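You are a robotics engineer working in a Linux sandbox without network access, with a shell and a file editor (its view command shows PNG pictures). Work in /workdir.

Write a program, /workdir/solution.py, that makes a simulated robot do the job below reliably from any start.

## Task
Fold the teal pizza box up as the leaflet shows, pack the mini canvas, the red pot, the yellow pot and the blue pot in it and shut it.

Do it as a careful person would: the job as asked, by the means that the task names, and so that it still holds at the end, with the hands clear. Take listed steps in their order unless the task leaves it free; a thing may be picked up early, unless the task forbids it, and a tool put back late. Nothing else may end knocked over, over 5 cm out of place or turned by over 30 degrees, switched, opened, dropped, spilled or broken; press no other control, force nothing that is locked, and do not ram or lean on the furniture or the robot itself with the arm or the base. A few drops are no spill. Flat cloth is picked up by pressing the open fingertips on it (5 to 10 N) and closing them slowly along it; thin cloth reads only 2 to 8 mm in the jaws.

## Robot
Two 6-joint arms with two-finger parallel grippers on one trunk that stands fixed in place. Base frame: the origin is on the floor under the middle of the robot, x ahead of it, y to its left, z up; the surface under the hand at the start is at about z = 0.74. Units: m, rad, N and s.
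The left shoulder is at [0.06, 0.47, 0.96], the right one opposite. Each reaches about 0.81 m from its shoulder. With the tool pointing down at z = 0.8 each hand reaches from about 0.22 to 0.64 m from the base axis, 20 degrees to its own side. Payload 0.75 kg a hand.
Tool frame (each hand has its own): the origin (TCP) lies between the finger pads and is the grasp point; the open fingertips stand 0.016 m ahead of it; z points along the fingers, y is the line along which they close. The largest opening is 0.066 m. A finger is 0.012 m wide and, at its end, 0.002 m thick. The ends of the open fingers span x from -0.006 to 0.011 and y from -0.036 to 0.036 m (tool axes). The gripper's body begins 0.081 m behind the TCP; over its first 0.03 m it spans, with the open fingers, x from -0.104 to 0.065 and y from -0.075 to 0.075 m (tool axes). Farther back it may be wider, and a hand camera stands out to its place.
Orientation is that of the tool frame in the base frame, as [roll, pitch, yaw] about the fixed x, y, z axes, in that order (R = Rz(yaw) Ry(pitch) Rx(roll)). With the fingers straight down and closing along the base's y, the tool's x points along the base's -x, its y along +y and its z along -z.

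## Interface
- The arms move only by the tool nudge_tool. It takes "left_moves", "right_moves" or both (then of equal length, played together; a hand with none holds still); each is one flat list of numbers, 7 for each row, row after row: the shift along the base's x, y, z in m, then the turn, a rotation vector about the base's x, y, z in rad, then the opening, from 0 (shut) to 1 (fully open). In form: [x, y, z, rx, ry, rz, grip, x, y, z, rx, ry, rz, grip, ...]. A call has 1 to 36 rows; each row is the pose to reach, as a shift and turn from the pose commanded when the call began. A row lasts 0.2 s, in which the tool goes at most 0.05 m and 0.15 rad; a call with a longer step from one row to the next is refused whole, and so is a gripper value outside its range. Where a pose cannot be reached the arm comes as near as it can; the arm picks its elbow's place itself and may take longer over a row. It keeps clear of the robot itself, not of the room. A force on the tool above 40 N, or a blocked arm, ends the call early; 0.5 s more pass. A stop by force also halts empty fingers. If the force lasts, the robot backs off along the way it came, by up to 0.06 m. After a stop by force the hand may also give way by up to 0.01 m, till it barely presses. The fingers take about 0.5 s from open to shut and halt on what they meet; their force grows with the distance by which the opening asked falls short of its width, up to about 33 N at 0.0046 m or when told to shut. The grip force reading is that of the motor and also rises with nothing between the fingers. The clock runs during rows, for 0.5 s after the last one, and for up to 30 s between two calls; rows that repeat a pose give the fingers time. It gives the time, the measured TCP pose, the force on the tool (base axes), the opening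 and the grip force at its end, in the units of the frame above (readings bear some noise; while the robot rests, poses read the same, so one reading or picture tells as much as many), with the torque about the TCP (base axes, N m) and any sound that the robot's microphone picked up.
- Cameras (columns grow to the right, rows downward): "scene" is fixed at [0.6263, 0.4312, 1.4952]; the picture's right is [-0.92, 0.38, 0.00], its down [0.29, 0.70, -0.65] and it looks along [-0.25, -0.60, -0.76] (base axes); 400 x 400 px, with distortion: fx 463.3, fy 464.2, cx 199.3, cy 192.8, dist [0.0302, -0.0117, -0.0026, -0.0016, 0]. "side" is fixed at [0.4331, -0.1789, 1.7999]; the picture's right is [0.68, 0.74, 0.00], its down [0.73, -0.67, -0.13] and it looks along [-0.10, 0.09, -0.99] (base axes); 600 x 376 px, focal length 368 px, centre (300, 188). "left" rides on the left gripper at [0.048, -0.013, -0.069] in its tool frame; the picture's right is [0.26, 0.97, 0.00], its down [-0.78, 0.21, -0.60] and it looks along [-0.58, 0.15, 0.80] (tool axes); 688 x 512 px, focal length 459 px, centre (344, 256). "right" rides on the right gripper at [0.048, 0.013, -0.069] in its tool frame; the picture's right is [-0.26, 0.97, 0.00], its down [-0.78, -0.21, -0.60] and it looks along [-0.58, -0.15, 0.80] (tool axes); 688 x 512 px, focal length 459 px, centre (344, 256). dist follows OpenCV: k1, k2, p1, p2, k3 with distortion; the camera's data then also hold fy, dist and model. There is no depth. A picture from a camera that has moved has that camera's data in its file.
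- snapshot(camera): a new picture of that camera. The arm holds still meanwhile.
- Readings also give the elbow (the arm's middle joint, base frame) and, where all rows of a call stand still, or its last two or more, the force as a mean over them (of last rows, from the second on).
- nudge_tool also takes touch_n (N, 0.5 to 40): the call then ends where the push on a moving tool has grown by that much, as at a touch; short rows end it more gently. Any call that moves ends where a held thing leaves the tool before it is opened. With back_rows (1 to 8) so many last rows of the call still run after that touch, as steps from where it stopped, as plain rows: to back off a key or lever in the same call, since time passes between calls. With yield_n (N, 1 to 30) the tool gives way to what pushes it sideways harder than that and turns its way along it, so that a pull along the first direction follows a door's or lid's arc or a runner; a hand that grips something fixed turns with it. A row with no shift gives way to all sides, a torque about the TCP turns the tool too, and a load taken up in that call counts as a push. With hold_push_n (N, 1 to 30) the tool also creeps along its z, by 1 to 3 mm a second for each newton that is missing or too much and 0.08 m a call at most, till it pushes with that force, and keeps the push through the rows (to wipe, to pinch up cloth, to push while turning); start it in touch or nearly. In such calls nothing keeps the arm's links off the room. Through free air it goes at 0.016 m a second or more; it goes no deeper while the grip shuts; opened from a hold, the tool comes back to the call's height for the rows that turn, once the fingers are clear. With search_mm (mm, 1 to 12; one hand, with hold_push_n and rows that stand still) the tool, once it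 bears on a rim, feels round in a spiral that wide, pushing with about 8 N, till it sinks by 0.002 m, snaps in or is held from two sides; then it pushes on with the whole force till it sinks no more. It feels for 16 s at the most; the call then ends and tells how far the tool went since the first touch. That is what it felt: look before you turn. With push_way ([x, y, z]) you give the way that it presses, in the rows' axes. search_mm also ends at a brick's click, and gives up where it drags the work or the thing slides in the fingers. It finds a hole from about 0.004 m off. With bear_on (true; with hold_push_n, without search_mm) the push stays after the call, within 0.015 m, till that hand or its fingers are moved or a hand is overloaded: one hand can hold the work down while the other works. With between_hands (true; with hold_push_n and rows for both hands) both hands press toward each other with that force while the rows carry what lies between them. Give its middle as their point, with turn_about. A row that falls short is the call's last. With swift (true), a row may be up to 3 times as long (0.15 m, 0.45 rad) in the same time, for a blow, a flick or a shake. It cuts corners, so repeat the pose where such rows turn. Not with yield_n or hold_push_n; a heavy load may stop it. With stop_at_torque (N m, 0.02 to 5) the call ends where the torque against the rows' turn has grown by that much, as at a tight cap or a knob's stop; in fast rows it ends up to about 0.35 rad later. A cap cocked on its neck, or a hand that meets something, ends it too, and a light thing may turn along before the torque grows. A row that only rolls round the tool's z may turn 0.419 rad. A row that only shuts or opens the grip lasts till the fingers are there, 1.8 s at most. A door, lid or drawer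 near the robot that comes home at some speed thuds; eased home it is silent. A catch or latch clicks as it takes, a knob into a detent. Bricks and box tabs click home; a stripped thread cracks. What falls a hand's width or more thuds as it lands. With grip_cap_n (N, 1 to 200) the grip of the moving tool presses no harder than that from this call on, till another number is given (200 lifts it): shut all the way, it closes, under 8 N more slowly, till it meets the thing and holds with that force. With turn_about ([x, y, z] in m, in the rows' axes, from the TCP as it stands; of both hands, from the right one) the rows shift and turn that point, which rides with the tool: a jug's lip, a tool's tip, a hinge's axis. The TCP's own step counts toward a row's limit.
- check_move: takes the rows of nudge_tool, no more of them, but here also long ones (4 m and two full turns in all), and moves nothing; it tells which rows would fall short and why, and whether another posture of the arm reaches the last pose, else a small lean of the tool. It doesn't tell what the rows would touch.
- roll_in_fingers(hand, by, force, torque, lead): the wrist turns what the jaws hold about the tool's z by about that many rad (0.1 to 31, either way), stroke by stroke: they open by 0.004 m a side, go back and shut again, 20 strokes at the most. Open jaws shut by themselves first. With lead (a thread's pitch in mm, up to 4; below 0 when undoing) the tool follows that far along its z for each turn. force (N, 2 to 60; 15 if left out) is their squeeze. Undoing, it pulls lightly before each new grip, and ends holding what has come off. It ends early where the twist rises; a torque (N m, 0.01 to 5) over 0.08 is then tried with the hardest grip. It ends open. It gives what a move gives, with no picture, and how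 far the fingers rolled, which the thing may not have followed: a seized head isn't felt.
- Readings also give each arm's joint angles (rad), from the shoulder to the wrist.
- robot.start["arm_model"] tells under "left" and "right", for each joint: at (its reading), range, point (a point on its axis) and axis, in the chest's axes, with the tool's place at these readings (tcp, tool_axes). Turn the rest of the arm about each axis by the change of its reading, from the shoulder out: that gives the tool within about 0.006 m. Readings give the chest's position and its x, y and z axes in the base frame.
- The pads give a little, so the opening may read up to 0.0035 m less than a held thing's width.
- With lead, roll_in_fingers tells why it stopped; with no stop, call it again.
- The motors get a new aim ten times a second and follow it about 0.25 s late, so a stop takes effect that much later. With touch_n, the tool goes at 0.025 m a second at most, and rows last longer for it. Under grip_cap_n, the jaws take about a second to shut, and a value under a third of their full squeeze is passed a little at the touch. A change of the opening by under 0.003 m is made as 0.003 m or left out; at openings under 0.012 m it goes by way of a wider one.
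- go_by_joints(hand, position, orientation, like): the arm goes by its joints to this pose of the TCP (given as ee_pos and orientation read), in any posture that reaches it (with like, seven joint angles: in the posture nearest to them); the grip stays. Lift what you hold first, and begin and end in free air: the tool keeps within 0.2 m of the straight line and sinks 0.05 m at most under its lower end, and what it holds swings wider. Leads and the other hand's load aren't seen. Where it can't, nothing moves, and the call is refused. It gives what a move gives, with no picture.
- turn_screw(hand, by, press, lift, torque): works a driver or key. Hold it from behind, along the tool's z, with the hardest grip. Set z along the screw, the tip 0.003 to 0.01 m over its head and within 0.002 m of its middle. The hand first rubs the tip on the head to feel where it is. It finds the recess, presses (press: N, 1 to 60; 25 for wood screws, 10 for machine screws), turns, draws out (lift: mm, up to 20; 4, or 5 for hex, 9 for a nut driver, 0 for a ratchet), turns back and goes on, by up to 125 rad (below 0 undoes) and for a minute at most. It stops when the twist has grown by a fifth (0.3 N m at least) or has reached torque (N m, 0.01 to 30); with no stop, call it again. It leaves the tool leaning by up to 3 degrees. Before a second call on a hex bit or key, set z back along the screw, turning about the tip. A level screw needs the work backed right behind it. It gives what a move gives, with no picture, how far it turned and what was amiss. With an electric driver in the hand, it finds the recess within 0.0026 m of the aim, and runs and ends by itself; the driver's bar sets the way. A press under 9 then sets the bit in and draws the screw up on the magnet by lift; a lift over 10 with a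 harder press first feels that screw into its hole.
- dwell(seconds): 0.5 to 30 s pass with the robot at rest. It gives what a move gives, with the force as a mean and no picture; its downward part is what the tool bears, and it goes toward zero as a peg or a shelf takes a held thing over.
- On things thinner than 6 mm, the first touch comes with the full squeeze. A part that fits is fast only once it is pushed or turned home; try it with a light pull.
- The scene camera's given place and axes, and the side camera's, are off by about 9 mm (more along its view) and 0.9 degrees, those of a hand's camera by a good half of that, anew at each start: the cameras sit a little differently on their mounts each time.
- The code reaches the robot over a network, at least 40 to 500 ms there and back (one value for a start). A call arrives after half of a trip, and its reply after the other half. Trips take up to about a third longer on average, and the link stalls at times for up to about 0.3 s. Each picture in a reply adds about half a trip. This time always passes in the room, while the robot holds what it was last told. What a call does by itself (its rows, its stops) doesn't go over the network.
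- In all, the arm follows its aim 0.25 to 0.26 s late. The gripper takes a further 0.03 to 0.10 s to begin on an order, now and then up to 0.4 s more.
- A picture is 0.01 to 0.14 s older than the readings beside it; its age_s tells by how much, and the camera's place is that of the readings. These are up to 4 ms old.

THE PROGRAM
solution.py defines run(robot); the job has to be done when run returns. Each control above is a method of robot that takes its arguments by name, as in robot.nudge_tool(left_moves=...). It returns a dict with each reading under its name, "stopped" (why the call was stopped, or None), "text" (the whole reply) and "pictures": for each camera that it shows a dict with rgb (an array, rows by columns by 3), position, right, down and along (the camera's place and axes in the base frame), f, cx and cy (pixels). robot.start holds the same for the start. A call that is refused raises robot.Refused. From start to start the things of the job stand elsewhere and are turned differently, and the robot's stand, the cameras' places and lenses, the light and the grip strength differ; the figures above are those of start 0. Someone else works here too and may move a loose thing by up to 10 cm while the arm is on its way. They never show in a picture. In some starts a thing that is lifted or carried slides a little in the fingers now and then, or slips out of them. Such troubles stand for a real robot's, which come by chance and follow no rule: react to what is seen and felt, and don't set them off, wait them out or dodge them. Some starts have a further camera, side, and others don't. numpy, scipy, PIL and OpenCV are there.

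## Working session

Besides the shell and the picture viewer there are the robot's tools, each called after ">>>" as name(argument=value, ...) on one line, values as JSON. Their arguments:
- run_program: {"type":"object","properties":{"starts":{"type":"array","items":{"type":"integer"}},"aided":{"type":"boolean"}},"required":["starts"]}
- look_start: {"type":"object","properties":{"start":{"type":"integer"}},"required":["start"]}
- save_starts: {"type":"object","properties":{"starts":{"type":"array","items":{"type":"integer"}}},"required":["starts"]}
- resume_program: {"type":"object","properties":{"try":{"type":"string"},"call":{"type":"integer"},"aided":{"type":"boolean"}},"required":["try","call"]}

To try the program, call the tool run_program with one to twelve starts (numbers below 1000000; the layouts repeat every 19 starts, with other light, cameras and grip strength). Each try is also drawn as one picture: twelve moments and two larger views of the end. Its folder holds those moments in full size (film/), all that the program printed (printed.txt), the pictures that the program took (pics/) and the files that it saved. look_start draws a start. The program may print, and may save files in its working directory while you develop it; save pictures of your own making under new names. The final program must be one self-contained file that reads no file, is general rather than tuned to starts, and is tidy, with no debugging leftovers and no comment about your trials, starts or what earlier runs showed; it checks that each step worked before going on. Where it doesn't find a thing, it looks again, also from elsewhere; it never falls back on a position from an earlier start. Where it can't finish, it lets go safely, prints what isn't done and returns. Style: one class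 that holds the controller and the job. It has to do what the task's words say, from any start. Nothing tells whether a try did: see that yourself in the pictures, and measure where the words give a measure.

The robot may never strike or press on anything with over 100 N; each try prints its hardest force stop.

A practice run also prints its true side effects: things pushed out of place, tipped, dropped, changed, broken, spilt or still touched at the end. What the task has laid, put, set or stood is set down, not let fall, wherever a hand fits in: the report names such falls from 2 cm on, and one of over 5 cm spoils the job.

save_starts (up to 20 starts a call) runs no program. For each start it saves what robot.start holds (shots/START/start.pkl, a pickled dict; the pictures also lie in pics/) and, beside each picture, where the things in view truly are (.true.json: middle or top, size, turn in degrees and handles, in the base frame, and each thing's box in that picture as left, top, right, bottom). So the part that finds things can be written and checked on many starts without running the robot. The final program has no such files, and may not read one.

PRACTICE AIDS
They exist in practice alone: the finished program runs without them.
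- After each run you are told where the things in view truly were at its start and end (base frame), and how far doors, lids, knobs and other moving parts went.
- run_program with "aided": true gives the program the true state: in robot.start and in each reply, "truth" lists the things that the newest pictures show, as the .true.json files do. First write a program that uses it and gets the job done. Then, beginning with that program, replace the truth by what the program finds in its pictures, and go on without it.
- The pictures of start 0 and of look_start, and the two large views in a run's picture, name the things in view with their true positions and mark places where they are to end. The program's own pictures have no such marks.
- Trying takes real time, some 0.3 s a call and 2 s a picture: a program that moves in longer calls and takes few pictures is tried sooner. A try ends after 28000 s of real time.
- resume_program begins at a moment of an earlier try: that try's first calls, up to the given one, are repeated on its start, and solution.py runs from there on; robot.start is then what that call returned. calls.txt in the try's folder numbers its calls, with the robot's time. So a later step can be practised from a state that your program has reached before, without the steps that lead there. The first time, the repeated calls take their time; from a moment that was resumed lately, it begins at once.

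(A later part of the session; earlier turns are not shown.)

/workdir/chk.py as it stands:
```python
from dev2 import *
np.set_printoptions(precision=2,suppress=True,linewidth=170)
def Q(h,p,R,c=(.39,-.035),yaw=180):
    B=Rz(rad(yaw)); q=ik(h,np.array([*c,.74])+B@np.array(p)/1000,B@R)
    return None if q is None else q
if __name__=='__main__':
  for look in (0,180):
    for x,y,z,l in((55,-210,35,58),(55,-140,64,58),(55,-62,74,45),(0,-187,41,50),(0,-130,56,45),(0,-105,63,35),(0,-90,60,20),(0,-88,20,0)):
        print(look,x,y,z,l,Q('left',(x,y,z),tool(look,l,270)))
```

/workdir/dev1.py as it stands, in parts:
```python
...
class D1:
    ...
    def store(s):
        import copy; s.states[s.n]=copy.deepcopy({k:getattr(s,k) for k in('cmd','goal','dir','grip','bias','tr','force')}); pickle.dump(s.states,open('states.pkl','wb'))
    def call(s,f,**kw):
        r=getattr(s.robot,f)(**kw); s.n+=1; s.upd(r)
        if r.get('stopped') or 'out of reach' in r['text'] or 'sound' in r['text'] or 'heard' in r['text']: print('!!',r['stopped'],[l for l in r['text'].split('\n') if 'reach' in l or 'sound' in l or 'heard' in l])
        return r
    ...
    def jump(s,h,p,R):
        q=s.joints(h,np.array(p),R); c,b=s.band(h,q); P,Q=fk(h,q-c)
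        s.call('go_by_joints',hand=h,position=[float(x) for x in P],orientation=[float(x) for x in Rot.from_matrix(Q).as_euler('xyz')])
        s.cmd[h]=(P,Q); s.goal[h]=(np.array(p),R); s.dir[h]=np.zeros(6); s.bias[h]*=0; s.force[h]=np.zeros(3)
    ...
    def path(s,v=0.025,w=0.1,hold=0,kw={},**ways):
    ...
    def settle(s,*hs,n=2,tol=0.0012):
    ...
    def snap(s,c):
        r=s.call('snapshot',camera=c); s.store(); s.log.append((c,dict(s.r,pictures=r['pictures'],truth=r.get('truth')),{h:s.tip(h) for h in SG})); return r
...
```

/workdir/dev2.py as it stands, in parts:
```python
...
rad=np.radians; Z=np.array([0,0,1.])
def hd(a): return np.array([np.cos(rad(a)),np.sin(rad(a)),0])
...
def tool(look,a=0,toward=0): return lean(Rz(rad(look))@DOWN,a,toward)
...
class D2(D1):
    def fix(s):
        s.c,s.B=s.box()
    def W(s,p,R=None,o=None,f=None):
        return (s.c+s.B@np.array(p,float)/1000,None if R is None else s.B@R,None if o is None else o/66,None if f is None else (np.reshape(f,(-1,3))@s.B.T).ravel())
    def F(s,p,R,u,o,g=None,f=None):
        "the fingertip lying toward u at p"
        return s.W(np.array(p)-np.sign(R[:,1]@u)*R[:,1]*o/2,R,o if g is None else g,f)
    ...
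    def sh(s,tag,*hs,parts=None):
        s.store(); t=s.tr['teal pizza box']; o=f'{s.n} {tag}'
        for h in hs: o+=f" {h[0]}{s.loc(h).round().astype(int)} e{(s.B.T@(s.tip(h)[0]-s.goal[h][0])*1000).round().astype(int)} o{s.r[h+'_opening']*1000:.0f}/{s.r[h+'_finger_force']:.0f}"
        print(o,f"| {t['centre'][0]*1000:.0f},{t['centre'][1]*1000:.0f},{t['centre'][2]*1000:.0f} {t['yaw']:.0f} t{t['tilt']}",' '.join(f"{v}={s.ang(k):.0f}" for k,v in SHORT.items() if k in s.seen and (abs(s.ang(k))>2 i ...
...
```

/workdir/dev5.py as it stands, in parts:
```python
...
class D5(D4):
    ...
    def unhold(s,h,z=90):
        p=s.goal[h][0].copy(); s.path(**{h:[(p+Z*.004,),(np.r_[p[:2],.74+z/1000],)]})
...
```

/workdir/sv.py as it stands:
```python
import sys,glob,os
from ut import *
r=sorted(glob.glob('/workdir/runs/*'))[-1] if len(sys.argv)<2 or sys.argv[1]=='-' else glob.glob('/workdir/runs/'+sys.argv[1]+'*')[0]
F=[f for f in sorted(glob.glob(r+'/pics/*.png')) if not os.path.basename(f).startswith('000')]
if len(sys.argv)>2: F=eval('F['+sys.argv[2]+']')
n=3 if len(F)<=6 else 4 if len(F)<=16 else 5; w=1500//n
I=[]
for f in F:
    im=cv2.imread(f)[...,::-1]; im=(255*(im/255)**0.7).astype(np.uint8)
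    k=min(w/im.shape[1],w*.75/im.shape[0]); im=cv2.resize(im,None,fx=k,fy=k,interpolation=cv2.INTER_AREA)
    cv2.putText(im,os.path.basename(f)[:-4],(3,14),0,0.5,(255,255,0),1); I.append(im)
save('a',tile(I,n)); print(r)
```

>>> resume_program(try="051_start17", call=188, aided=true)

```text
start 17: the program ran to its end; ended at 367 s after 10 calls; force stops 0; side effects: kit box is still touched; picture: runs/052_start17/film.png
truly, at the start (base frame, m): teal pizza box middle [0.408, -0.032, 0.741], turned 177.0 degrees; mini canvas middle [0.551, 0.341, 0.749], turned -136.0 degrees; teal pizza box inside top [0.408, -0.034, 0.743], turned 177.0 degrees; red pot middle [0.433, 0.311, 0.75], turned -96.0 degrees; yellow pot middle [0.379, 0.222, 0.75], turned -60.0 degrees; blue pot middle [0.285, 0.218, 0.75], turned -122.0 degrees; teal pizza box right side middle [0.296, -0.026, 0.741], turned to 0.0 degrees (shut 90.0, open 0.0); teal pizza box right back ear middle [0.289, -0.142, 0.741], turned to 0.0 degrees (shut 90.0, open 0.0); teal pizza box right front ear middle [0.303, 0.091, 0.741], turned to -0.0 degrees (shut 90.0, open 0.0); teal pizza box back wall middle [0.401, -0.15, 0.741], turned to -0.0 degrees (shut 90.0, open 0.0); teal pizza box front wall middle [0.415, 0.085, 0.741], turned to -0.0 degrees (shut 90.0, open 0.0); teal pizza box wall top middle [0.416, 0.113, 0.741], turned to -0.0 degrees (shut 90.0, open 0.0); teal pizza box inner wall middle [0.418, 0.142, 0.741], turned to 0.0 degrees (shut 90.0, open 0.0); teal pizza box right lid wing middle [0.292, -0.259, 0.741], turned to 0.0 degrees (shut 90.0, open 0.0); teal pizza box left side middle [0.52, -0.039, 0.741], turned to 0.0 degrees (shut 90.0, open 0.0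); teal pizza box lid middle [0.394, -0.261, 0.741], turned to 0.0 degrees (shut 90.0, open 0.0)
truly, at the end (base frame, m): teal pizza box middle [0.383, -0.033, 0.741], turned 178.0 degrees; mini canvas middle [0.551, 0.341, 0.749], turned -136.0 degrees; teal pizza box inside top [0.383, -0.035, 0.743], turned 178.0 degrees; red pot middle [0.433, 0.311, 0.75], turned -96.0 degrees; yellow pot middle [0.389, 0.209, 0.75], turned -35.0 degrees; blue pot middle [0.285, 0.218, 0.75], turned -122.0 degrees; teal pizza box wall top middle [0.387, 0.055, 0.793], turned to 78.2 degrees (shut 90.0, open 0.0); teal pizza box back wall middle [0.378, -0.151, 0.742], turned to 0.3 degrees (shut 90.0, open 0.0); teal pizza box inner wall middle [0.387, 0.051, 0.769], turned to 100.8 degrees (shut 90.0, open 0.0); teal pizza box front wall middle [0.387, 0.058, 0.767], turned to 89.6 degrees (shut 90.0, open 0.0); teal pizza box right side middle [0.296, -0.03, 0.767], turned to 88.7 degrees (shut 90.0, open 0.0); teal pizza box right front ear middle [0.329, 0.057, 0.768], turned to 89.6 degrees (shut 90.0, open 0.0); teal pizza box left side middle [0.47, -0.037, 0.767], turned to 88.7 degrees (shut 90.0, open 0.0); teal pizza box left front ear middle [0.445, 0.053, 0.768], turned to 89.6 degrees (shut 90.0, open 0.0); teal pizza box right back ear middle [0.286, -0.145, 0.767], turned to -12.0 degrees (shut 90.0, open 0.0); teal pizza box left back ear middle [0.471, -0.153, 0.767], turned to -10.7 degrees (shut 90.0, open 0.0)
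truly, parts that move: teal pizza box right side turns from 90 (shut) to 0 (open) degrees: 0 at the start, 0 to 88.9 on the way, 88.7 at the end; teal pizza box right back ear turns from 90 (shut) to 0 (open) degrees: 0 at the start, -12.1 to 0 on the way, -12 at the end; teal pizza box right front ear turns from 90 (shut) to 0 (open) degrees: -0 at the start, -0 to 89.6 on the way, 89.6 at the end; teal pizza box back wall turns from 90 (shut) to 0 (open) degrees: -0 at the start, -0 to 0.3 on the way, 0.3 at the end; teal pizza box front wall turns from 90 (shut) to 0 (open) degrees: -0 at the start, -0 to 89.7 on the way, 89.6 at the end; teal pizza box wall top turns from 90 (shut) to 0 (open) degrees: -0 at the start, -0 to 79 on the way, 78.2 at the end; teal pizza box inner wall turns from 90 (shut) to 0 (open) degrees: 0 at the start, 0 to 106.4 on the way, 100.8 at the end; teal pizza box right lid wing turns from 90 (shut) to 0 (open) degrees: 0 at the start, 0 to 0 on the way, 0 at the end
191 pre [ -3.4 -81.7  67.1] o0.0/3 [89.6, 78.2, 100.8] [  7. -10.   7.]
192 f3 [ -4.7 -79.6  64.4] o0.0/3 [89.6, 78.2, 100.8] [-0. -1. 16.]
193 f8 [ -5.1 -78.9  64.6] o0.0/3 [89.6, 78.2, 100.8] [ 2. -4. 20.]
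194 f14 [ -5.2 -78.7  64.1] o0.0/2 [89.6, 78.2, 100.8] [ 0. -3. 25.]
195 f20 [ -5. -79.  63.] o0.0/3 [89.6, 78.2, 100.8] [ 4. -6. 29.]
196 f26 [ -5.4 -78.5  63. ] o0.0/3 [89.6, 78.2, 100.8] [ 2. -5. 34.]
197 up [  1.1 -84.2  99.3] o0.0/3 [89.6, 78.2, 100.8] [-1.  1. -6.]
```

```bash
cd /workdir; cat > solution.py <<'E'
import sys; sys.path.insert(0,'/workdir')
from dev5 import *
def run(robot):
    s=D5(robot,(51,188)); s.fix()
    def st(tag):
        s.store(); x=[l for l in s.r['text'].split('\n') if not l.startswith(('left','right','chest','clock'))]; x and print(x)
        print(s.n,tag,s.loc('left').round(1),f"o{s.r['left_opening']*1000:.1f}/{s.r['left_finger_force']:.0f}",[s.ang(k) for k in('front wall','wall top','inner wall')],np.round(s.B.T@s.r['left_wrist_force']))
    s.unhold('right',110); s.path(right=s.W((0,160,110)))
    P=lambda z,f=None:s.W((0,-85,z),tool(180),0,f)
    s.path(left=P(75),hold=2); s.path(left=P(62)); s.settle('left',n=1); st('pre')
    for f in (3,8,14,20,26):
        s.path(left=P(54,(0,0,-f)),hold=2,v=.005); st(f'f{f}')
    s.up('left',100); st('up')
    s.snap('left')
E
```

```text
(no output)
```

>>> resume_program(try="051_start17", call=188, aided=true)

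```text
start 17: the program ran to its end; ended at 368 s after 11 calls; force stops 0; side effects: none; picture: runs/053_start17/film.png
truly, at the start (base frame, m): teal pizza box middle [0.408, -0.032, 0.741], turned 177.0 degrees; mini canvas middle [0.551, 0.341, 0.749], turned -136.0 degrees; teal pizza box inside top [0.408, -0.034, 0.743], turned 177.0 degrees; red pot middle [0.433, 0.311, 0.75], turned -96.0 degrees; yellow pot middle [0.379, 0.222, 0.75], turned -60.0 degrees; blue pot middle [0.285, 0.218, 0.75], turned -122.0 degrees; teal pizza box right side middle [0.296, -0.026, 0.741], turned to 0.0 degrees (shut 90.0, open 0.0); teal pizza box right back ear middle [0.289, -0.142, 0.741], turned to 0.0 degrees (shut 90.0, open 0.0); teal pizza box right front ear middle [0.303, 0.091, 0.741], turned to -0.0 degrees (shut 90.0, open 0.0); teal pizza box back wall middle [0.401, -0.15, 0.741], turned to -0.0 degrees (shut 90.0, open 0.0); teal pizza box front wall middle [0.415, 0.085, 0.741], turned to -0.0 degrees (shut 90.0, open 0.0); teal pizza box wall top middle [0.416, 0.113, 0.741], turned to -0.0 degrees (shut 90.0, open 0.0); teal pizza box inner wall middle [0.418, 0.142, 0.741], turned to 0.0 degrees (shut 90.0, open 0.0); teal pizza box right lid wing middle [0.292, -0.259, 0.741], turned to 0.0 degrees (shut 90.0, open 0.0); teal pizza box left side middle [0.52, -0.039, 0.741], turned to 0.0 degrees (shut 90.0, open 0.0); teal pizza box lid middle [0.394, -0.261, 0.741], turned to 0.0 degrees (shut 90.0, open 0.0)
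truly, at the end (base frame, m): teal pizza box middle [0.38, -0.028, 0.742], turned 178.0 degrees; mini canvas middle [0.551, 0.341, 0.749], turned -136.0 degrees; teal pizza box inside top [0.38, -0.03, 0.743], turned 178.0 degrees; red pot middle [0.433, 0.311, 0.75], turned -96.0 degrees; yellow pot middle [0.389, 0.209, 0.75], turned -35.0 degrees; blue pot middle [0.285, 0.218, 0.75], turned -122.0 degrees; teal pizza box wall top middle [0.384, 0.061, 0.793], turned to 82.1 degrees (shut 90.0, open 0.0); teal pizza box inner wall middle [0.384, 0.057, 0.768], turned to 97.0 degrees (shut 90.0, open 0.0); teal pizza box front wall middle [0.384, 0.064, 0.767], turned to 89.5 degrees (shut 90.0, open 0.0); teal pizza box left front ear middle [0.441, 0.058, 0.768], turned to 89.6 degrees (shut 90.0, open 0.0); teal pizza box right front ear middle [0.326, 0.063, 0.768], turned to 89.6 degrees (shut 90.0, open 0.0); teal pizza box back wall middle [0.376, -0.145, 0.742], turned to -0.2 degrees (shut 90.0, open 0.0); teal pizza box lid middle [0.372, -0.257, 0.741], turned to 0.1 degrees (shut 90.0, open 0.0); teal pizza box left back ear middle [0.468, -0.148, 0.767], turned to -10.7 degrees (shut 90.0, open 0.0); teal pizza box left side middle [0.467, -0.031, 0.767], turned to 88.8 degrees (shut 90.0, open 0.0); teal pizza box right back ear middle [0.283, -0.14, 0.767], turned to -12.0 degrees (shut 90.0, open 0.0)
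truly, parts that move: teal pizza box right side turns from 90 (shut) to 0 (open) degrees: 0 at the start, 0 to 88.8 on the way, 88.8 at the end; teal pizza box right back ear turns from 90 (shut) to 0 (open) degrees: 0 at the start, -12 to 0 on the way, -12 at the end; teal pizza box right front ear turns from 90 (shut) to 0 (open) degrees: -0 at the start, -0 to 89.6 on the way, 89.6 at the end; teal pizza box back wall turns from 90 (shut) to 0 (open) degrees: -0 at the start, -0.7 to 0.3 on the way, -0.2 at the end; teal pizza box front wall turns from 90 (shut) to 0 (open) degrees: -0 at the start, -0 to 89.6 on the way, 89.5 at the end; teal pizza box wall top turns from 90 (shut) to 0 (open) degrees: -0 at the start, -0 to 82.1 on the way, 82.1 at the end; teal pizza box inner wall turns from 90 (shut) to 0 (open) degrees: 0 at the start, 0 to 100.8 on the way, 97 at the end; teal pizza box right lid wing turns from 90 (shut) to 0 (open) degrees: 0 at the start, 0 to 0 on the way, 0 at the end
192 pre [ -0.1 -85.9  62.3] o0.0/11 [89.6, 78.2, 100.8] [ 1. -1.  3.]
193 f3 [  0.6 -85.8  55.6] o0.0/10 [89.6, 79.2, 99.8] [ 3. -4.  9.]
!! None ['heard: click, click']
['heard: click, click']
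194 f8 [  0.1 -86.   55.6] o0.0/10 [89.6, 80.4, 98.7] [ 2. -1. 14.]
195 f14 [ -0.1 -86.1  55.6] o0.0/10 [89.5, 80.5, 98.6] [ 2. -2. 19.]
196 f20 [ -0.2 -86.6  55.3] o0.0/10 [89.6, 81.1, 98.0] [ 3. -2. 23.]
197 f26 [  0.2 -86.6  54.6] o0.0/10 [89.5, 81.9, 97.2] [ 4. -4. 27.]
198 up [  0.2 -77.9  98.5] o0.0/10 [89.5, 82.1, 97.0] [-0.  1. -6.]
```

```bash
cd /workdir
cat > dev6.py <<'E'
from dev5 import *
X=np.array([1.,0,0]); Y=np.array([0,1.,0])
def lidf(b,l=0):
    return np.array([0,91.5+51.3*np.cos(rad(b)),1.4+51.3*np.sin(rad(b))]),Rx(rad(b+l))
def frame(z,y): return np.array([np.cross(y,z),y,z]).T
def wingpose(sx,w,sg,b,l=0,c=32,s0=128,d0=24,back=0):
    H,L=lidf(b,l); Wn=L@Ry(-sx*rad(w)); a=np.cos(rad(c))*Y+np.sin(rad(c))*sx*X
    return H+L@np.array([82*sx,s0,0])+Wn@(sx*d0*X+back*a),Wn@frame(-a,sg*Z)
def flappose(f,sg,b,l=0,d0=12,x=0,back=0):
    H,L=lidf(b,l); Fl=L@Rx(rad(f))
    return H+L@np.array([x,173.1,0])+Fl@Y*(d0+back),Fl@frame(-Y,sg*Z)
class D6(D5):
    def grab(s,x=0):
        R=tool(180); s.path(left=s.W((x,-88,75),R,40)); s.path(left=s.W((x,-88,22),R,40)); s.settle('left',n=1)
        s.path(left=s.W((x,-88,22),R,0),hold=4,kw=dict(grip_cap_n=20)); s.sh('grab','left')
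    def tilted(s,a,f=0):
        Q=Rx(rad(a)); o=np.array([0,-93.,0]); return s.W(o+Q@(np.array([0,-88,22.])-o),Q@tool(180),0,-f*Z)
    def raise_lid(s,tilt=14):
        s.path(left=[s.tilted(a,2) for a in np.linspace(0,tilt,3)[1:]]); s.sh('tilt','left')
        P=lambda y,z,l:s.F((0,y,z),tool(180,l,90),hd(90),66)
        s.jump('right',*P(385,90,58)[:2]); s.path(right=P(375,30,58),kw=dict(grip_cap_n=200)); s.path(right=P(325,30,58)); s.sh('under','right')
        A=lambda b,l,r=232:P(91.5+r*np.cos(rad(b))+2*np.sin(rad(b)),r*np.sin(rad(b)),l)
        s.path(left=s.tilted(0,8),right=A(20,55)); s.sh('20','right','left')
        for b,l in((45,48),(70,35),(92,25)): s.path(right=A(b,l)); s.sh(f'{b}','right')
        s.call('dwell',seconds=6)
        s.path(right=[A(70,35),A(42,48),A(42,48,290)]); s.sh('rest','right')
    def wing(s,sx,sg,b,l=0,top=150,**k):
        P=lambda w,o,back=0:s.W(*wingpose(sx,w,sg,b,l,back=back,**k),o)
        s.jump('right',*P(0,66,70)[:2]); s.path(right=P(0,66)); s.settle('right',n=1); s.sh('at','right')
        s.path(right=P(0,0),hold=4,kw=dict(grip_cap_n=200)); s.sh('clamp','right')
        for w in np.linspace(0,top,6)[1:]:
            s.path(right=[P(x,0) for x in np.linspace(w-top/5,w,4)[1:]],w=.14); s.sh(f'w{w:.0f}','right')
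        s.call('dwell',seconds=7); s.sh('dwell','right')
        s.path(right=[P(x,0) for x in np.linspace(top,.6*top,6)[1:]],w=.14); s.path(right=[P(.6*top,30),P(.6*top,30),P(.6*top,30,70)]); s.sh('rest','right')
E
python3 - <<'E'
from dev6 import *
from chk import Q
for sx in(1,-1):
  for sg in(1,-1):
    print(sx,sg)
    for w in(0,50,100,150):
        print('  ',w,Q('right',*wingpose(sx,w,sg,50)))
for sg in(1,-1):
  for b in (50,30):
    print('flap',sg,b)
    for f in(0,40,80,120): print('  ',f,Q('right',*flappose(f,sg,b)))
for y,z,l in((385,90,58),(325,30,58),(250,160,48),(85,232,25)): print(Q('right',(0,y,z),tool(180,l,90)))
E
```

```text
1 1
   0 [ 0.79 -0.15  2.75  3.12  0.32 -2.12]
   50 [ 0.87 -0.11  2.38 -0.24  0.47  2.06]
   100 [0.68 0.11 2.02 0.2  1.   2.28]
   150 [0.44 0.33 1.86 0.55 1.31 2.64]
1 -1
   0 [ 0.79 -0.15  2.75  3.12  0.32  1.02]
   50 [ 0.87 -0.11  2.38 -0.24  0.47 -1.08]
   100 [ 0.68  0.11  2.02  0.2   1.   -0.86]
   150 [ 0.44  0.33  1.86  0.55  1.31 -0.5 ]
-1 1
   0 [ 0.22  0.89  1.    0.72  1.75 -0.05]
   50 [ 0.38  0.72  1.1   0.35  1.57 -0.67]
   100 [ 0.51  0.4   1.59  0.1   1.   -1.25]
   150 [ 0.51  0.19  2.08  0.27  0.27 -2.17]
-1 -1
   0 [0.22 0.89 1.   0.72 1.75 3.09]
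   50 [0.38 0.72 1.1  0.35 1.57 2.48]
   100 [0.51 0.4  1.59 0.1  1.   1.89]
   150 [0.51 0.19 2.08 0.27 0.27 0.97]
flap 1 50
   0 [ 0.19  0.11  2.08  0.85  0.99 -0.32]
   40 [0.54 0.17 1.81 0.   1.16 0.54]
   80 [ 0.79  0.5   1.48 -0.47  1.69  0.87]
   120 [ 0.89  0.88  1.24 -0.85  2.17  0.86]
flap 1 30
   0 [-0.1   0.4   2.18  1.19  1.19 -0.96]
   40 [ 0.23  0.17  2.1   0.46  0.84 -0.08]
   80 [ 0.59  0.32  1.86 -0.31  1.18  0.74]
   120 [ 0.79  0.7   1.57 -0.67  1.72  0.99]
flap -1 50
   0 [0.19 0.11 2.08 0.85 0.99 2.83]
   40 [ 0.54  0.17  1.81  0.    1.16 -2.6 ]
   80 [ 0.79  0.5   1.48 -0.47  1.69 -2.27]
   120 [ 0.89  0.88  1.24 -0.85  2.17 -2.28]
flap -1 30
   0 [-0.1   0.4   2.18  1.19  1.19  2.18]
   40 [0.23 0.17 2.1  0.46 0.84 3.07]
   80 [ 0.59  0.32  1.86 -0.31  1.18 -2.4 ]
   120 [ 0.79  0.7   1.57 -0.67  1.72 -2.15]
[-0.35  0.51  2.1   0.99  1.26 -1.04]
[-0.18  0.67  2.12  1.2   1.11 -1.19]
[ 0.11  0.2   2.15  1.05  1.02 -0.58]
[0.68 0.26 1.58 0.39 1.05 0.52]
```

```bash
cd /workdir; python3 - <<'E'
from dev6 import *
from chk import Q
for c,yaw,b in(((.39,-.035),180,70),((.39,.04),180,50),((.42,0),180,50),((.39,-.035),195,50),((.39,-.035),165,50)):
  print(c,yaw,b)
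  for sx,sg in((1,-1),(-1,1)):
    for w in(0,25,50,150):
        print('  ',sx,w,Q('right',*wingpose(sx,w,sg,b),c,yaw))
E
```

```text
(0.39, -0.035) 180 70
   1 0 [ 1.09 -0.11  2.39 -0.88  0.45 -1.23]
   1 25 [ 1.13 -0.    2.18 -0.62  0.76 -1.07]
   1 50 [ 1.09  0.12  1.96 -0.42  1.02 -0.9 ]
   1 150 [ 0.67  0.44  1.52  0.32  1.54 -0.01]
   -1 0 [0.39 1.02 0.55 0.53 1.96 0.4 ]
   -1 25 None
   -1 50 [ 0.57  1.11  0.24  0.13  2.13 -0.32]
   -1 150 [ 0.76  0.3   1.74 -0.43  0.76 -1.51]
(0.39, 0.04) 180 50
   1 0 [ 1.02  0.01  2.55 -2.57  0.32  0.6 ]
   1 25 [ 1.07  0.01  2.37 -1.01  0.29 -0.54]
   1 50 [ 1.02  0.06  2.16 -0.33  0.55 -0.87]
   1 150 [ 0.6   0.43  1.69  0.6   1.3  -0.35]
   -1 0 [0.34 0.99 0.81 0.78 1.73 0.11]
   -1 25 [ 0.42  0.98  0.71  0.58  1.77 -0.17]
   -1 50 [ 0.5   0.86  0.83  0.38  1.64 -0.51]
   -1 150 [ 0.68  0.3   1.91 -0.08  0.32 -1.7 ]
(0.42, 0) 180 50
   1 0 [ 0.81 -0.02  2.6  -3.12  0.29  1.  ]
   1 25 [ 0.89 -0.04  2.42 -0.88  0.18 -0.82]
   1 50 [ 0.87  0.02  2.22 -0.23  0.5  -1.1 ]
   1 150 [ 0.48  0.45  1.66  0.56  1.36 -0.42]
   -1 0 [0.26 1.1  0.59 0.77 1.87 0.13]
   -1 25 [ 0.34  1.09  0.5   0.57  1.9  -0.19]
   -1 50 [ 0.41  0.92  0.73  0.36  1.72 -0.57]
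   -1 150 [ 0.55  0.3   1.9   0.15  0.33 -2.02]
(0.39, -0.035) 195 50
   1 0 [ 0.35 -0.01  2.57  1.83  0.54  1.77]
   1 25 [ 0.52 -0.08  2.47  1.07  0.28  3.04]
   1 50 [ 0.61 -0.03  2.29  0.23  0.49 -1.98]
   1 150 [ 0.41  0.52  1.53  0.42  1.55 -0.66]
   -1 0 None
   -1 25 None
   -1 50 None
   -1 150 [ 0.43  0.35  1.82  0.59  0.48 -2.74]
(0.39, -0.035) 165 50
   1 0 [ 1.34 -0.09  2.68 -1.77  0.59  0.26]
   1 25 [ 1.28 -0.1   2.5  -1.08  0.56 -0.09]
   1 50 [ 1.16 -0.07  2.33 -0.52  0.65 -0.34]
   1 150 [ 0.53  0.17  2.11  0.7   1.08 -0.31]
   -1 0 [ 0.16  0.57  1.6   0.81  1.41 -0.11]
   -1 25 [ 0.26  0.54  1.54  0.61  1.39 -0.31]
   -1 50 [ 0.36  0.46  1.56  0.42  1.3  -0.52]
   -1 150 [ 0.68  0.06  2.26 -0.64  0.28 -0.94]
```

```bash
cd /workdir; cat > solution.py <<'E'
import sys; sys.path.insert(0,'/workdir')
from dev6 import *
def run(robot):
    s=D6(robot,(53,198)); s.fix()
    s.grab(); s.path(left=s.tilted(0,8)); s.fix()
    s.ear('right',1,1,90,'',top=150,r=42,z=33); s.ear('right',-1,1,-90,'',top=150,r=42,z=33)
    s.fix(); s.raise_lid(); s.snap('scene'); s.snap('side')
E
```

```text
(no output)
```

>>> resume_program(try="053_start17", call=198, aided=true)

```text
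start 17: the program ran to its end; ended at 453 s after 34 calls; force stops 0; side effects: kit box front is still touched; kit box inner is still touched; picture: runs/054_start17/film.png
truly, at the start (base frame, m): teal pizza box middle [0.408, -0.032, 0.741], turned 177.0 degrees; mini canvas middle [0.551, 0.341, 0.749], turned -136.0 degrees; teal pizza box inside top [0.408, -0.034, 0.743], turned 177.0 degrees; red pot middle [0.433, 0.311, 0.75], turned -96.0 degrees; yellow pot middle [0.379, 0.222, 0.75], turned -60.0 degrees; blue pot middle [0.285, 0.218, 0.75], turned -122.0 degrees; teal pizza box right side middle [0.296, -0.026, 0.741], turned to 0.0 degrees (shut 90.0, open 0.0); teal pizza box right back ear middle [0.289, -0.142, 0.741], turned to 0.0 degrees (shut 90.0, open 0.0); teal pizza box right front ear middle [0.303, 0.091, 0.741], turned to -0.0 degrees (shut 90.0, open 0.0); teal pizza box back wall middle [0.401, -0.15, 0.741], turned to -0.0 degrees (shut 90.0, open 0.0); teal pizza box front wall middle [0.415, 0.085, 0.741], turned to -0.0 degrees (shut 90.0, open 0.0); teal pizza box wall top middle [0.416, 0.113, 0.741], turned to -0.0 degrees (shut 90.0, open 0.0); teal pizza box inner wall middle [0.418, 0.142, 0.741], turned to 0.0 degrees (shut 90.0, open 0.0); teal pizza box right lid wing middle [0.292, -0.259, 0.741], turned to 0.0 degrees (shut 90.0, open 0.0); teal pizza box left side middle [0.52, -0.039, 0.741], turned to 0.0 degrees (shut 90.0, open 0.0); teal pizza box lid middle [0.394, -0.261, 0.741], turned to 0.0 degrees (shut 90.0, open 0.0)
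truly, at the end (base frame, m): teal pizza box middle [0.385, -0.02, 0.741], turned 178.0 degrees; mini canvas middle [0.551, 0.341, 0.749], turned -136.0 degrees; teal pizza box inside top [0.384, -0.021, 0.743], turned 178.0 degrees; red pot middle [0.433, 0.311, 0.75], turned -96.0 degrees; yellow pot middle [0.389, 0.209, 0.75], turned -35.0 degrees; blue pot middle [0.285, 0.218, 0.75], turned -122.0 degrees; teal pizza box inner wall middle [0.387, 0.065, 0.768], turned to 98.4 degrees (shut 90.0, open 0.0); teal pizza box front wall middle [0.387, 0.072, 0.767], turned to 90.0 degrees (shut 90.0, open 0.0); teal pizza box wall top middle [0.387, 0.068, 0.793], turned to 82.1 degrees (shut 90.0, open 0.0); teal pizza box left front ear middle [0.445, 0.067, 0.767], turned to 89.6 degrees (shut 90.0, open 0.0); teal pizza box lid flap middle [0.375, -0.318, 0.873], turned to 1.4 degrees (shut 90.0, open 0.0); teal pizza box left side middle [0.471, -0.022, 0.767], turned to 89.6 degrees (shut 90.0, open 0.0); teal pizza box right side middle [0.298, -0.017, 0.767], turned to 88.9 degrees (shut 90.0, open 0.0); teal pizza box lid middle [0.378, -0.228, 0.815], turned to -0.7 degrees (shut 90.0, open 0.0); teal pizza box left back ear middle [0.44, -0.111, 0.767], turned to 88.1 degrees (shut 90.0, open 0.0); teal pizza box right back ear middle [0.323, -0.107, 0.768], turned to 88.8 degrees (shut 90.0, open 0.0)
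truly, parts that move: teal pizza box right side turns from 90 (shut) to 0 (open) degrees: 0 at the start, 0 to 88.9 on the way, 88.9 at the end; teal pizza box right back ear turns from 90 (shut) to 0 (open) degrees: 0 at the start, -12 to 150.3 on the way, 88.8 at the end; teal pizza box right front ear turns from 90 (shut) to 0 (open) degrees: -0 at the start, -0 to 90 on the way, 89.6 at the end; teal pizza box back wall turns from 90 (shut) to 0 (open) degrees: -0 at the start, -2.3 to 0.3 on the way, -2.3 at the end; teal pizza box front wall turns from 90 (shut) to 0 (open) degrees: -0 at the start, -0 to 90.5 on the way, 90 at the end; teal pizza box wall top turns from 90 (shut) to 0 (open) degrees: -0 at the start, -0 to 82.1 on the way, 82.1 at the end; teal pizza box inner wall turns from 90 (shut) to 0 (open) degrees: 0 at the start, 0 to 100.8 on the way, 98.4 at the end; teal pizza box right lid wing turns from 90 (shut) to 0 (open) degrees: 0 at the start, 0 to 0.7 on the way, 0.6 at the end
201 grab l[  1 -87  20] e[ 0 -2 -2] o9/19 | 381,-25,742 178 t0 Rs=89 Ls=89 Rfe=90 Lfe=90 Lbe=-11 fw=90 top=82 iw=98
208 ear r[66 50 33] e[ 0 -2  0] o2/13 | 381,-25,742 178 t0 Rs=89 Ls=89 Rfe=90 Lfe=90 Rbe=150 Lbe=-11 fw=90 top=82 iw=98
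211 ear r[43 89 98] e[-2  1 -2] o30/0 | 381,-25,741 178 t0 Rs=89 Ls=89 Rfe=90 Lfe=90 Rbe=89 Lbe=-11 fw=90 top=82 iw=98
217 ear r[-66  53  33] e[-1  1  0] o2/13 | 381,-25,742 178 t0 Rs=89 Ls=89 Rfe=90 Lfe=90 Rbe=89 Lbe=149 fw=90 top=82 iw=98
220 ear r[-44  90  99] e[ 0  1 -1] o30/0 | 381,-25,741 178 t0 Rs=89 Ls=90 Rfe=90 Lfe=90 Rbe=89 Lbe=88 fw=90 top=82 iw=98
221 tilt l[  1 -89  20] e[ 2 -1 -2] o9/19 | 380,-20,762 178 t13 Rs=89 Ls=90 Rfe=90 Lfe=90 Rbe=89 Lbe=88 fw=90 top=82 iw=98 bw=-2
224 under r[  1 312  59] e[ 2 -1  1] o66/0 | 380,-19,762 178 t13 Rs=89 Ls=90 Rfe=90 Lfe=90 fw=90 top=82 iw=98
225 20 r[  4 297 106] e[1 0 0] o66/0 l[  2 -87  20] e[-1 -5 -2] o9/19 | 384,-19,742 178 t1 Rs=89 Ls=90 Rfe=90 Lfe=90 fw=90 top=82 iw=98 lid=10
226 45 r[  5 241 186] e[ 2  0 -2] o66/0 | 384,-19,744 178 t1 Rs=89 Ls=90 Rfe=90 Lfe=90 fw=90 top=82 iw=98 lid=14
227 70 r[  4 153 236] e[ 1  1 -1] o66/0 | 384,-19,744 178 t2 Rs=89 Ls=90 Rfe=90 Lfe=90 fw=90 top=82 iw=98 lid=12
228 92 r[  3  62 245] e[ 1  1 -1] o66/0 | 384,-19,742 178 t1 Rs=89 Ls=90 Rfe=90 Lfe=90 fw=90 top=82 iw=98 lid=12
230 rest r[  4 291 218] e[ 0  0 -1] o66/0 | 385,-20,741 178 t0 Rs=89 Ls=90 Rfe=90 Lfe=90 Lbe=88 fw=90 top=82 iw=98
```

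```bash
cd /workdir; python3 sv.py 054 -2:
```

```text
/workdir/runs/054_start17
```

View /workdir/runs/054_start17/film.png

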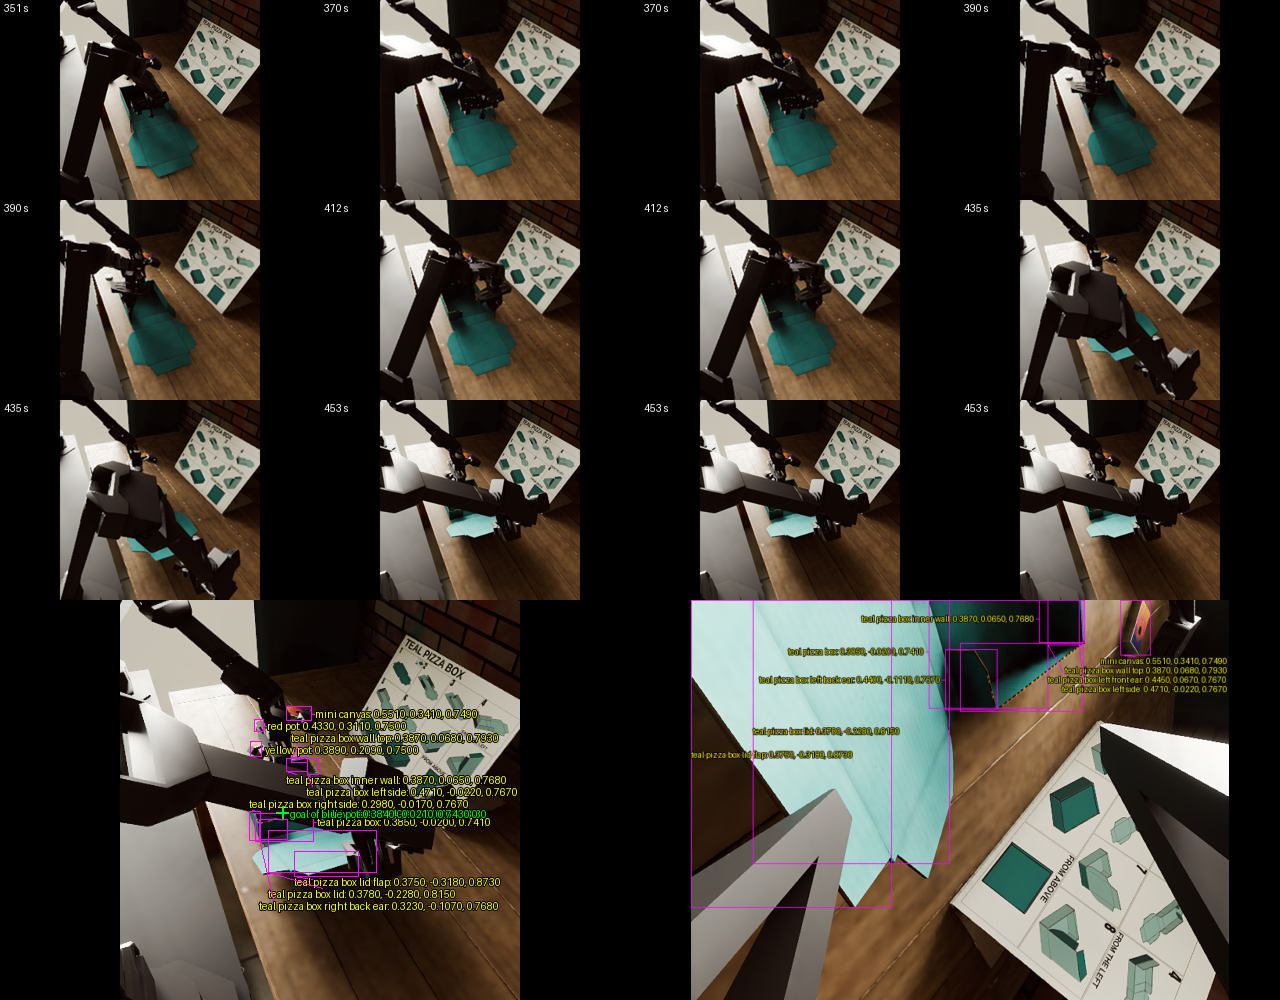

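```bash
cd /workdir; python3 - <<'E'
import re
t=open('dev6.py').read()
t=t[:t.index("    def wing(s")]+'''    def beta(s):
        c,B=s.box(); t=s.tr['lid']; p=B.T@(np.array(t['centre'])-c)*1000; l=t['now']
        return np.degrees(np.arctan2(p[2]-1.4,p[1]-91.5))-l*.63,l
    def turn(s,x,y,yaw):
        s.c=np.array([x,y,.74]); s.B=Rz(rad(yaw)); s.path(left=[s.tilted(1,0),s.tilted(0,8)]); s.sh('turn','left'); s.fix()
    def wing(s,sx,sg,b0,b,top=150,**k):
        P=lambda w,o,back=0,b=b:s.W(*wingpose(sx,w,sg,b,0,back=back,**k),o)
        nm='Rw Lw lid flap'
        s.jump('right',*P(0,66,70,b0)[:2]); s.path(right=P(0,66,0,b0)); s.settle('right',n=1); s.sh('at','right',parts=nm)
        s.path(right=P(0,0,0,b0),hold=4,kw=dict(grip_cap_n=200)); s.sh('clamp','right',parts=nm); s.path(right=P(0,0))
        for w in np.linspace(0,top,6)[1:]:
            s.path(right=[P(x,0) for x in np.linspace(w-top/5,w,4)[1:]],w=.14); s.sh(f'w{w:.0f} b{s.beta()[0]:.0f}','right',parts=nm)
        s.call('dwell',seconds=7); s.sh('dwell','right',parts=nm)
        s.path(right=[P(x,0) for x in np.linspace(top,.6*top,6)[1:]],w=.14); s.path(right=P(.6*top,0,0,b0)); s.path(right=[P(.6*top,30,0,b0),P(.6*top,30,0,b0),P(.6*top,30,70,b0)]); s.sh(f'rest b{s.beta()[0]:.0f}','right',parts=nm)
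'''
open('dev6.py','w').write(t)
from dev6 import *
from chk import Q
for c,yaw,b in(((.39,-.02),165,33),((.39,-.02),165,50),((.39,-.02),170,33),((.39,-.02),170,50)):
  print(c,yaw,b)
  for sx,sg in((1,-1),(-1,1)):
    print('  back',Q('right',*wingpose(sx,0,sg,b,back=70),c,yaw),Q('right',*wingpose(sx,90,sg,b,back=70),c,yaw))
    for w in(0,25,50,100,150):
        print('  ',sx,w,Q('right',*wingpose(sx,w,sg,b),c,yaw))
E
```

```text
(0.39, -0.02) 165 33
  back [ 1.8  -0.01  3.01 -1.93  1.04  1.09] [ 0.71 -0.33  2.46  0.39  0.68 -0.86]
   1 0 [ 1.38  0.28  2.87 -2.44  1.1   1.25]
   1 25 [ 1.29  0.01  2.78 -2.19  0.62  1.21]
   1 50 [ 1.12 -0.11  2.66 -1.61  0.24  0.83]
   1 100 [ 0.7  -0.03  2.44  0.7   0.52 -1.06]
   1 150 [ 0.37  0.23  2.34  1.07  0.98 -0.95]
  back [-0.07  0.67  1.62  0.92  1.56 -0.49] [ 0.3   0.06  2.05  0.49  0.86 -1.31]
   -1 0 [ 0.06  0.68  1.73  1.02  1.41 -0.54]
   -1 25 [ 0.13  0.58  1.73  0.86  1.29 -0.76]
   -1 50 [ 0.22  0.44  1.82  0.72  1.1  -0.98]
   -1 100 [ 0.4   0.19  2.14  0.58  0.53 -1.49]
   -1 150 [0.52 0.13 2.51 2.9  0.32 1.82]
(0.39, -0.02) 165 50
  back [ 1.58 -0.34  2.68 -1.27  0.76 -0.12] [ 0.92 -0.08  2.    0.06  1.09 -0.41]
   1 0 [ 1.36 -0.05  2.63 -1.74  0.6   0.24]
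   1 25 [ 1.3  -0.06  2.45 -1.06  0.58 -0.1 ]
   1 50 [ 1.18 -0.03  2.28 -0.52  0.66 -0.32]
   1 100 [ 0.87  0.08  2.07  0.19  0.91 -0.41]
   1 150 [ 0.57  0.19  2.08  0.71  1.07 -0.28]
  back [ 0.09  0.56  1.45  0.77  1.57 -0.04] [ 0.54  0.21  1.63  0.1   1.2  -0.8 ]
   -1 0 [ 0.2   0.58  1.59  0.83  1.4  -0.08]
   -1 25 [ 0.29  0.55  1.51  0.62  1.38 -0.28]
   -1 50 [ 0.39  0.48  1.53  0.42  1.3  -0.49]
   -1 100 [ 0.6   0.27  1.8   0.03  0.9  -0.87]
   -1 150 [ 0.71  0.09  2.23 -0.67  0.31 -0.88]
(0.39, -0.02) 170 33
  back [ 1.43 -0.06  3.12 -2.44  1.03  1.18] [ 0.59 -0.28  2.42  0.47  0.75 -1.11]
   1 0 [ 1.1   0.29  2.92 -2.8   1.16  1.26]
   1 25 [ 1.08 -0.01  2.82 -2.6   0.56  1.36]
   1 50 [ 0.95 -0.12  2.68 -2.03  0.11  1.04]
   1 100 [ 0.61  0.01  2.39  0.7   0.61 -1.22]
   1 150 [ 0.33  0.29  2.24  0.96  1.07 -0.96]
  back [-0.04  0.77  1.39  0.89  1.67 -0.43] [ 0.27  0.14  1.93  0.49  0.93 -1.4 ]
   -1 0 [ 0.07  0.77  1.54  0.96  1.51 -0.49]
   -1 25 [ 0.14  0.66  1.56  0.81  1.39 -0.73]
   -1 50 [ 0.22  0.53  1.67  0.68  1.2  -0.99]
   -1 100 [ 0.37  0.25  2.04  0.58  0.61 -1.59]
   -1 150 [0.44 0.18 2.43 2.48 0.33 2.1 ]
(0.39, -0.02) 170 50
  back [ 1.41 -0.44  2.75 -1.36  0.58 -0.24] [ 0.86 -0.07  1.99  0.08  1.11 -0.57]
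   1 0 [ 1.21 -0.09  2.68 -2.02  0.48  0.34]
   1 25 [ 1.19 -0.1   2.5  -1.11  0.46 -0.21]
   1 50 [ 1.09 -0.06  2.32 -0.47  0.59 -0.52]
   1 100 [ 0.81  0.09  2.05  0.2   0.94 -0.56]
   1 150 [ 0.53  0.24  2.01  0.66  1.15 -0.35]
  back [ 0.11  0.68  1.24  0.74  1.68 -0.01] [ 0.52  0.27  1.54  0.11  1.24 -0.91]
   -1 0 [ 0.21  0.67  1.41  0.78  1.5  -0.07]
   -1 25 [ 0.3   0.64  1.35  0.59  1.49 -0.3 ]
   -1 50 [ 0.39  0.56  1.39  0.4   1.39 -0.54]
   -1 100 [ 0.57  0.31  1.73  0.06  0.93 -1.  ]
   -1 150 [ 0.65  0.12  2.18 -0.42  0.26 -1.25]
```

```bash
cd /workdir; python3 - <<'E'
from dev6 import *
from chk import Q
def T(a,p,R):
    Qx=Rx(rad(a)); o=np.array([0,-93.,0]); return o+Qx@(p-o),Qx@R
for c,yaw,a,b in(((.38,-.03),165,20,36),((.38,-.03),165,15,36),((.38,-.06),170,20,36)):
  print(c,yaw,a,b)
  for sx,sg in((1,-1),(-1,1)):
    print('  back',Q('right',*T(a,*wingpose(sx,0,sg,b,back=70)),c,yaw),Q('right',*T(a,*wingpose(sx,90,sg,b,back=70)),c,yaw))
    for w in(0,25,50,100,150):
        print('  ',sx,w,Q('right',*T(a,*wingpose(sx,w,sg,b)),c,yaw))
  print('left',Q('left',*T(a,np.array([0,-88,22.]),tool(180)),c,yaw))
for a,b in((0,33),(0,25)):
  for f in(0,40,80,120): print('  ',f,Q('right',*T(a,*flappose(f,1,b)),(.38,-.03),165))
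E
```

```text
(0.38, -0.03) 165 20 36
  back [ 1.57 -0.43  2.39 -0.88  0.97 -0.69] [ 0.99 -0.01  1.66  0.01  1.46 -0.32]
   1 0 [ 1.38 -0.24  2.42 -1.04  0.71 -0.58]
   1 25 [ 1.33 -0.15  2.21 -0.68  0.88 -0.57]
   1 50 [ 1.22 -0.07  2.03 -0.39  1.04 -0.51]
   1 100 [ 0.93  0.07  1.81  0.11  1.26 -0.27]
   1 150 [0.64 0.11 1.88 0.57 1.3  0.04]
  back [0.16 0.48 1.27 0.72 1.73 0.24] [ 0.62  0.27  1.29  0.02  1.55 -0.69]
   -1 0 [0.26 0.47 1.47 0.74 1.53 0.19]
   -1 25 [ 0.35  0.48  1.33  0.54  1.59 -0.04]
   -1 50 [ 0.46  0.45  1.3   0.33  1.56 -0.29]
   -1 100 [ 0.66  0.25  1.56 -0.05  1.24 -0.78]
   -1 150 [ 0.79  0.    2.02 -0.44  0.69 -1.14]
left [0.76 0.8  1.41 0.43 0.81 0.22]
(0.38, -0.03) 165 15 36
  back [ 1.62 -0.48  2.57 -1.02  0.9  -0.45] [ 0.94 -0.12  1.88  0.05  1.28 -0.38]
   1 0 [ 1.39 -0.24  2.57 -1.32  0.63 -0.23]
   1 25 [ 1.33 -0.2   2.37 -0.82  0.73 -0.38]
   1 50 [ 1.2  -0.14  2.2  -0.43  0.85 -0.43]
   1 100 [ 0.89 -0.01  1.99  0.15  1.08 -0.35]
   1 150 [ 0.58  0.08  2.03  0.65  1.19 -0.14]
  back [0.1  0.47 1.42 0.76 1.66 0.06] [ 0.56  0.16  1.52  0.09  1.37 -0.77]
   -1 0 [0.2  0.47 1.58 0.8  1.47 0.01]
   -1 25 [ 0.3   0.46  1.48  0.6   1.48 -0.2 ]
   -1 50 [ 0.4   0.4   1.48  0.4   1.42 -0.42]
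   -1 100 [ 0.61  0.19  1.74  0.01  1.06 -0.85]
   -1 150 [ 0.73 -0.03  2.17 -0.46  0.48 -1.1 ]
left [0.79 0.81 1.35 0.3  0.87 0.34]
(0.38, -0.06) 170 20 36
  back [ 1.43 -0.65  2.53 -0.8   0.86 -0.95] [ 0.89 -0.09  1.75  0.02  1.45 -0.51]
   1 0 [ 1.22 -0.4   2.56 -1.01  0.55 -0.8 ]
   1 25 [ 1.21 -0.3   2.35 -0.64  0.77 -0.77]
   1 50 [ 1.11 -0.19  2.16 -0.36  0.96 -0.7 ]
   1 100 [ 0.83 -0.    1.89  0.11  1.26 -0.45]
   1 150 [ 0.54  0.1   1.89  0.53  1.39 -0.11]
  back [0.12 0.59 1.08 0.69 1.86 0.19] [ 0.55  0.27  1.3   0.03  1.55 -0.84]
   -1 0 [0.21 0.54 1.34 0.7  1.65 0.12]
   -1 25 [ 0.3   0.54  1.23  0.5   1.69 -0.13]
   -1 50 [ 0.4   0.49  1.25  0.31  1.63 -0.42]
   -1 100 [ 0.59  0.24  1.58 -0.04  1.23 -0.94]
   -1 150 [ 0.67 -0.03  2.06 -0.3   0.61 -1.43]
left [0.81 0.82 1.35 0.4  0.79 0.38]
   0 [-0.01  0.08  2.66  1.54  0.95 -1.08]
   40 [ 0.44 -0.09  2.39  0.36  0.69  0.44]
   80 [ 0.75  0.23  1.98 -0.22  1.28  1.11]
   120 [ 0.87  0.68  1.61 -0.41  1.89  1.23]
   0 [-0.15  0.34  2.67  1.61  1.12 -1.42]
   40 [ 0.3  -0.05  2.52  0.74  0.56 -0.05]
   80 [ 0.68  0.18  2.14 -0.18  1.04  1.05]
   120 [ 0.84  0.61  1.75 -0.38  1.68  1.25]
```

```bash
cd /workdir; python3 - <<'E'
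t=open('dev6.py').read()
t=t.replace("""        c,B=s.box(); t=s.tr['lid']; p=B.T@(np.array(t['centre'])-c)*1000; l=t['now']""","""        t=s.tr['lid']; p=s.B.T@(np.array(t['centre'])-s.c)*1000; l=t['now']""")
t+='''    def tip_up(s,a):
        s.path(left=[s.tilted(x,8) for x in np.linspace(0,a,4)[1:]]); s.sh('tip','left')
        t=s.tr['teal pizza box']; s.c=np.array(t['centre']); s.B=Rz(rad(t['yaw']))@Rx(rad(t['tilt'])); s.c=s.c-s.B@Z*.0014; print('beta',s.beta())
    def flap(s,b0,b,top=120):
        P=lambda f,o,back=0,b=b:s.W(*flappose(f,1,b,0,back=back),o)
        nm='Rw Lw lid flap'
        s.jump('right',*P(0,66,70,b0)[:2]); s.path(right=P(0,66,0,b0)); s.settle('right',n=1); s.sh('at','right',parts=nm)
        s.path(right=P(0,0,0,b0),hold=4,kw=dict(grip_cap_n=200)); s.sh('clamp','right',parts=nm); s.path(right=P(0,0))
        for w in np.linspace(0,top,5)[1:]:
            s.path(right=[P(x,0) for x in np.linspace(w-top/4,w,4)[1:]],w=.14); s.sh(f'f{w:.0f} b{s.beta()[0]:.0f}','right',parts=nm)
        s.call('dwell',seconds=7); s.sh('dwell','right',parts=nm)
        s.path(right=[P(x,0) for x in np.linspace(top,.6*top,6)[1:]],w=.14); s.path(right=P(.6*top,0,0,b0)); s.path(right=[P(.6*top,30,0,b0),P(.6*top,30,0,b0),P(.6*top,30,70,b0)]); s.sh(f'rest b{s.beta()[0]:.0f}','right',parts=nm)
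'''
open('dev6.py','w').write(t)
E
cat > solution.py <<'E'
import sys; sys.path.insert(0,'/workdir')
from dev6 import *
def run(robot):
    s=D6(robot,(54,232)); s.fix()
    s.path(right=s.W((0,350,230)))
    s.turn(.38,-.02,165); s.tip_up(20); b=s.beta()[0]
    s.wing(1,-1,b,b); s.snap('side')
    b=s.beta()[0]
    s.wing(-1,1,b,b); s.snap('side')
E
```

```text
(no output)
```

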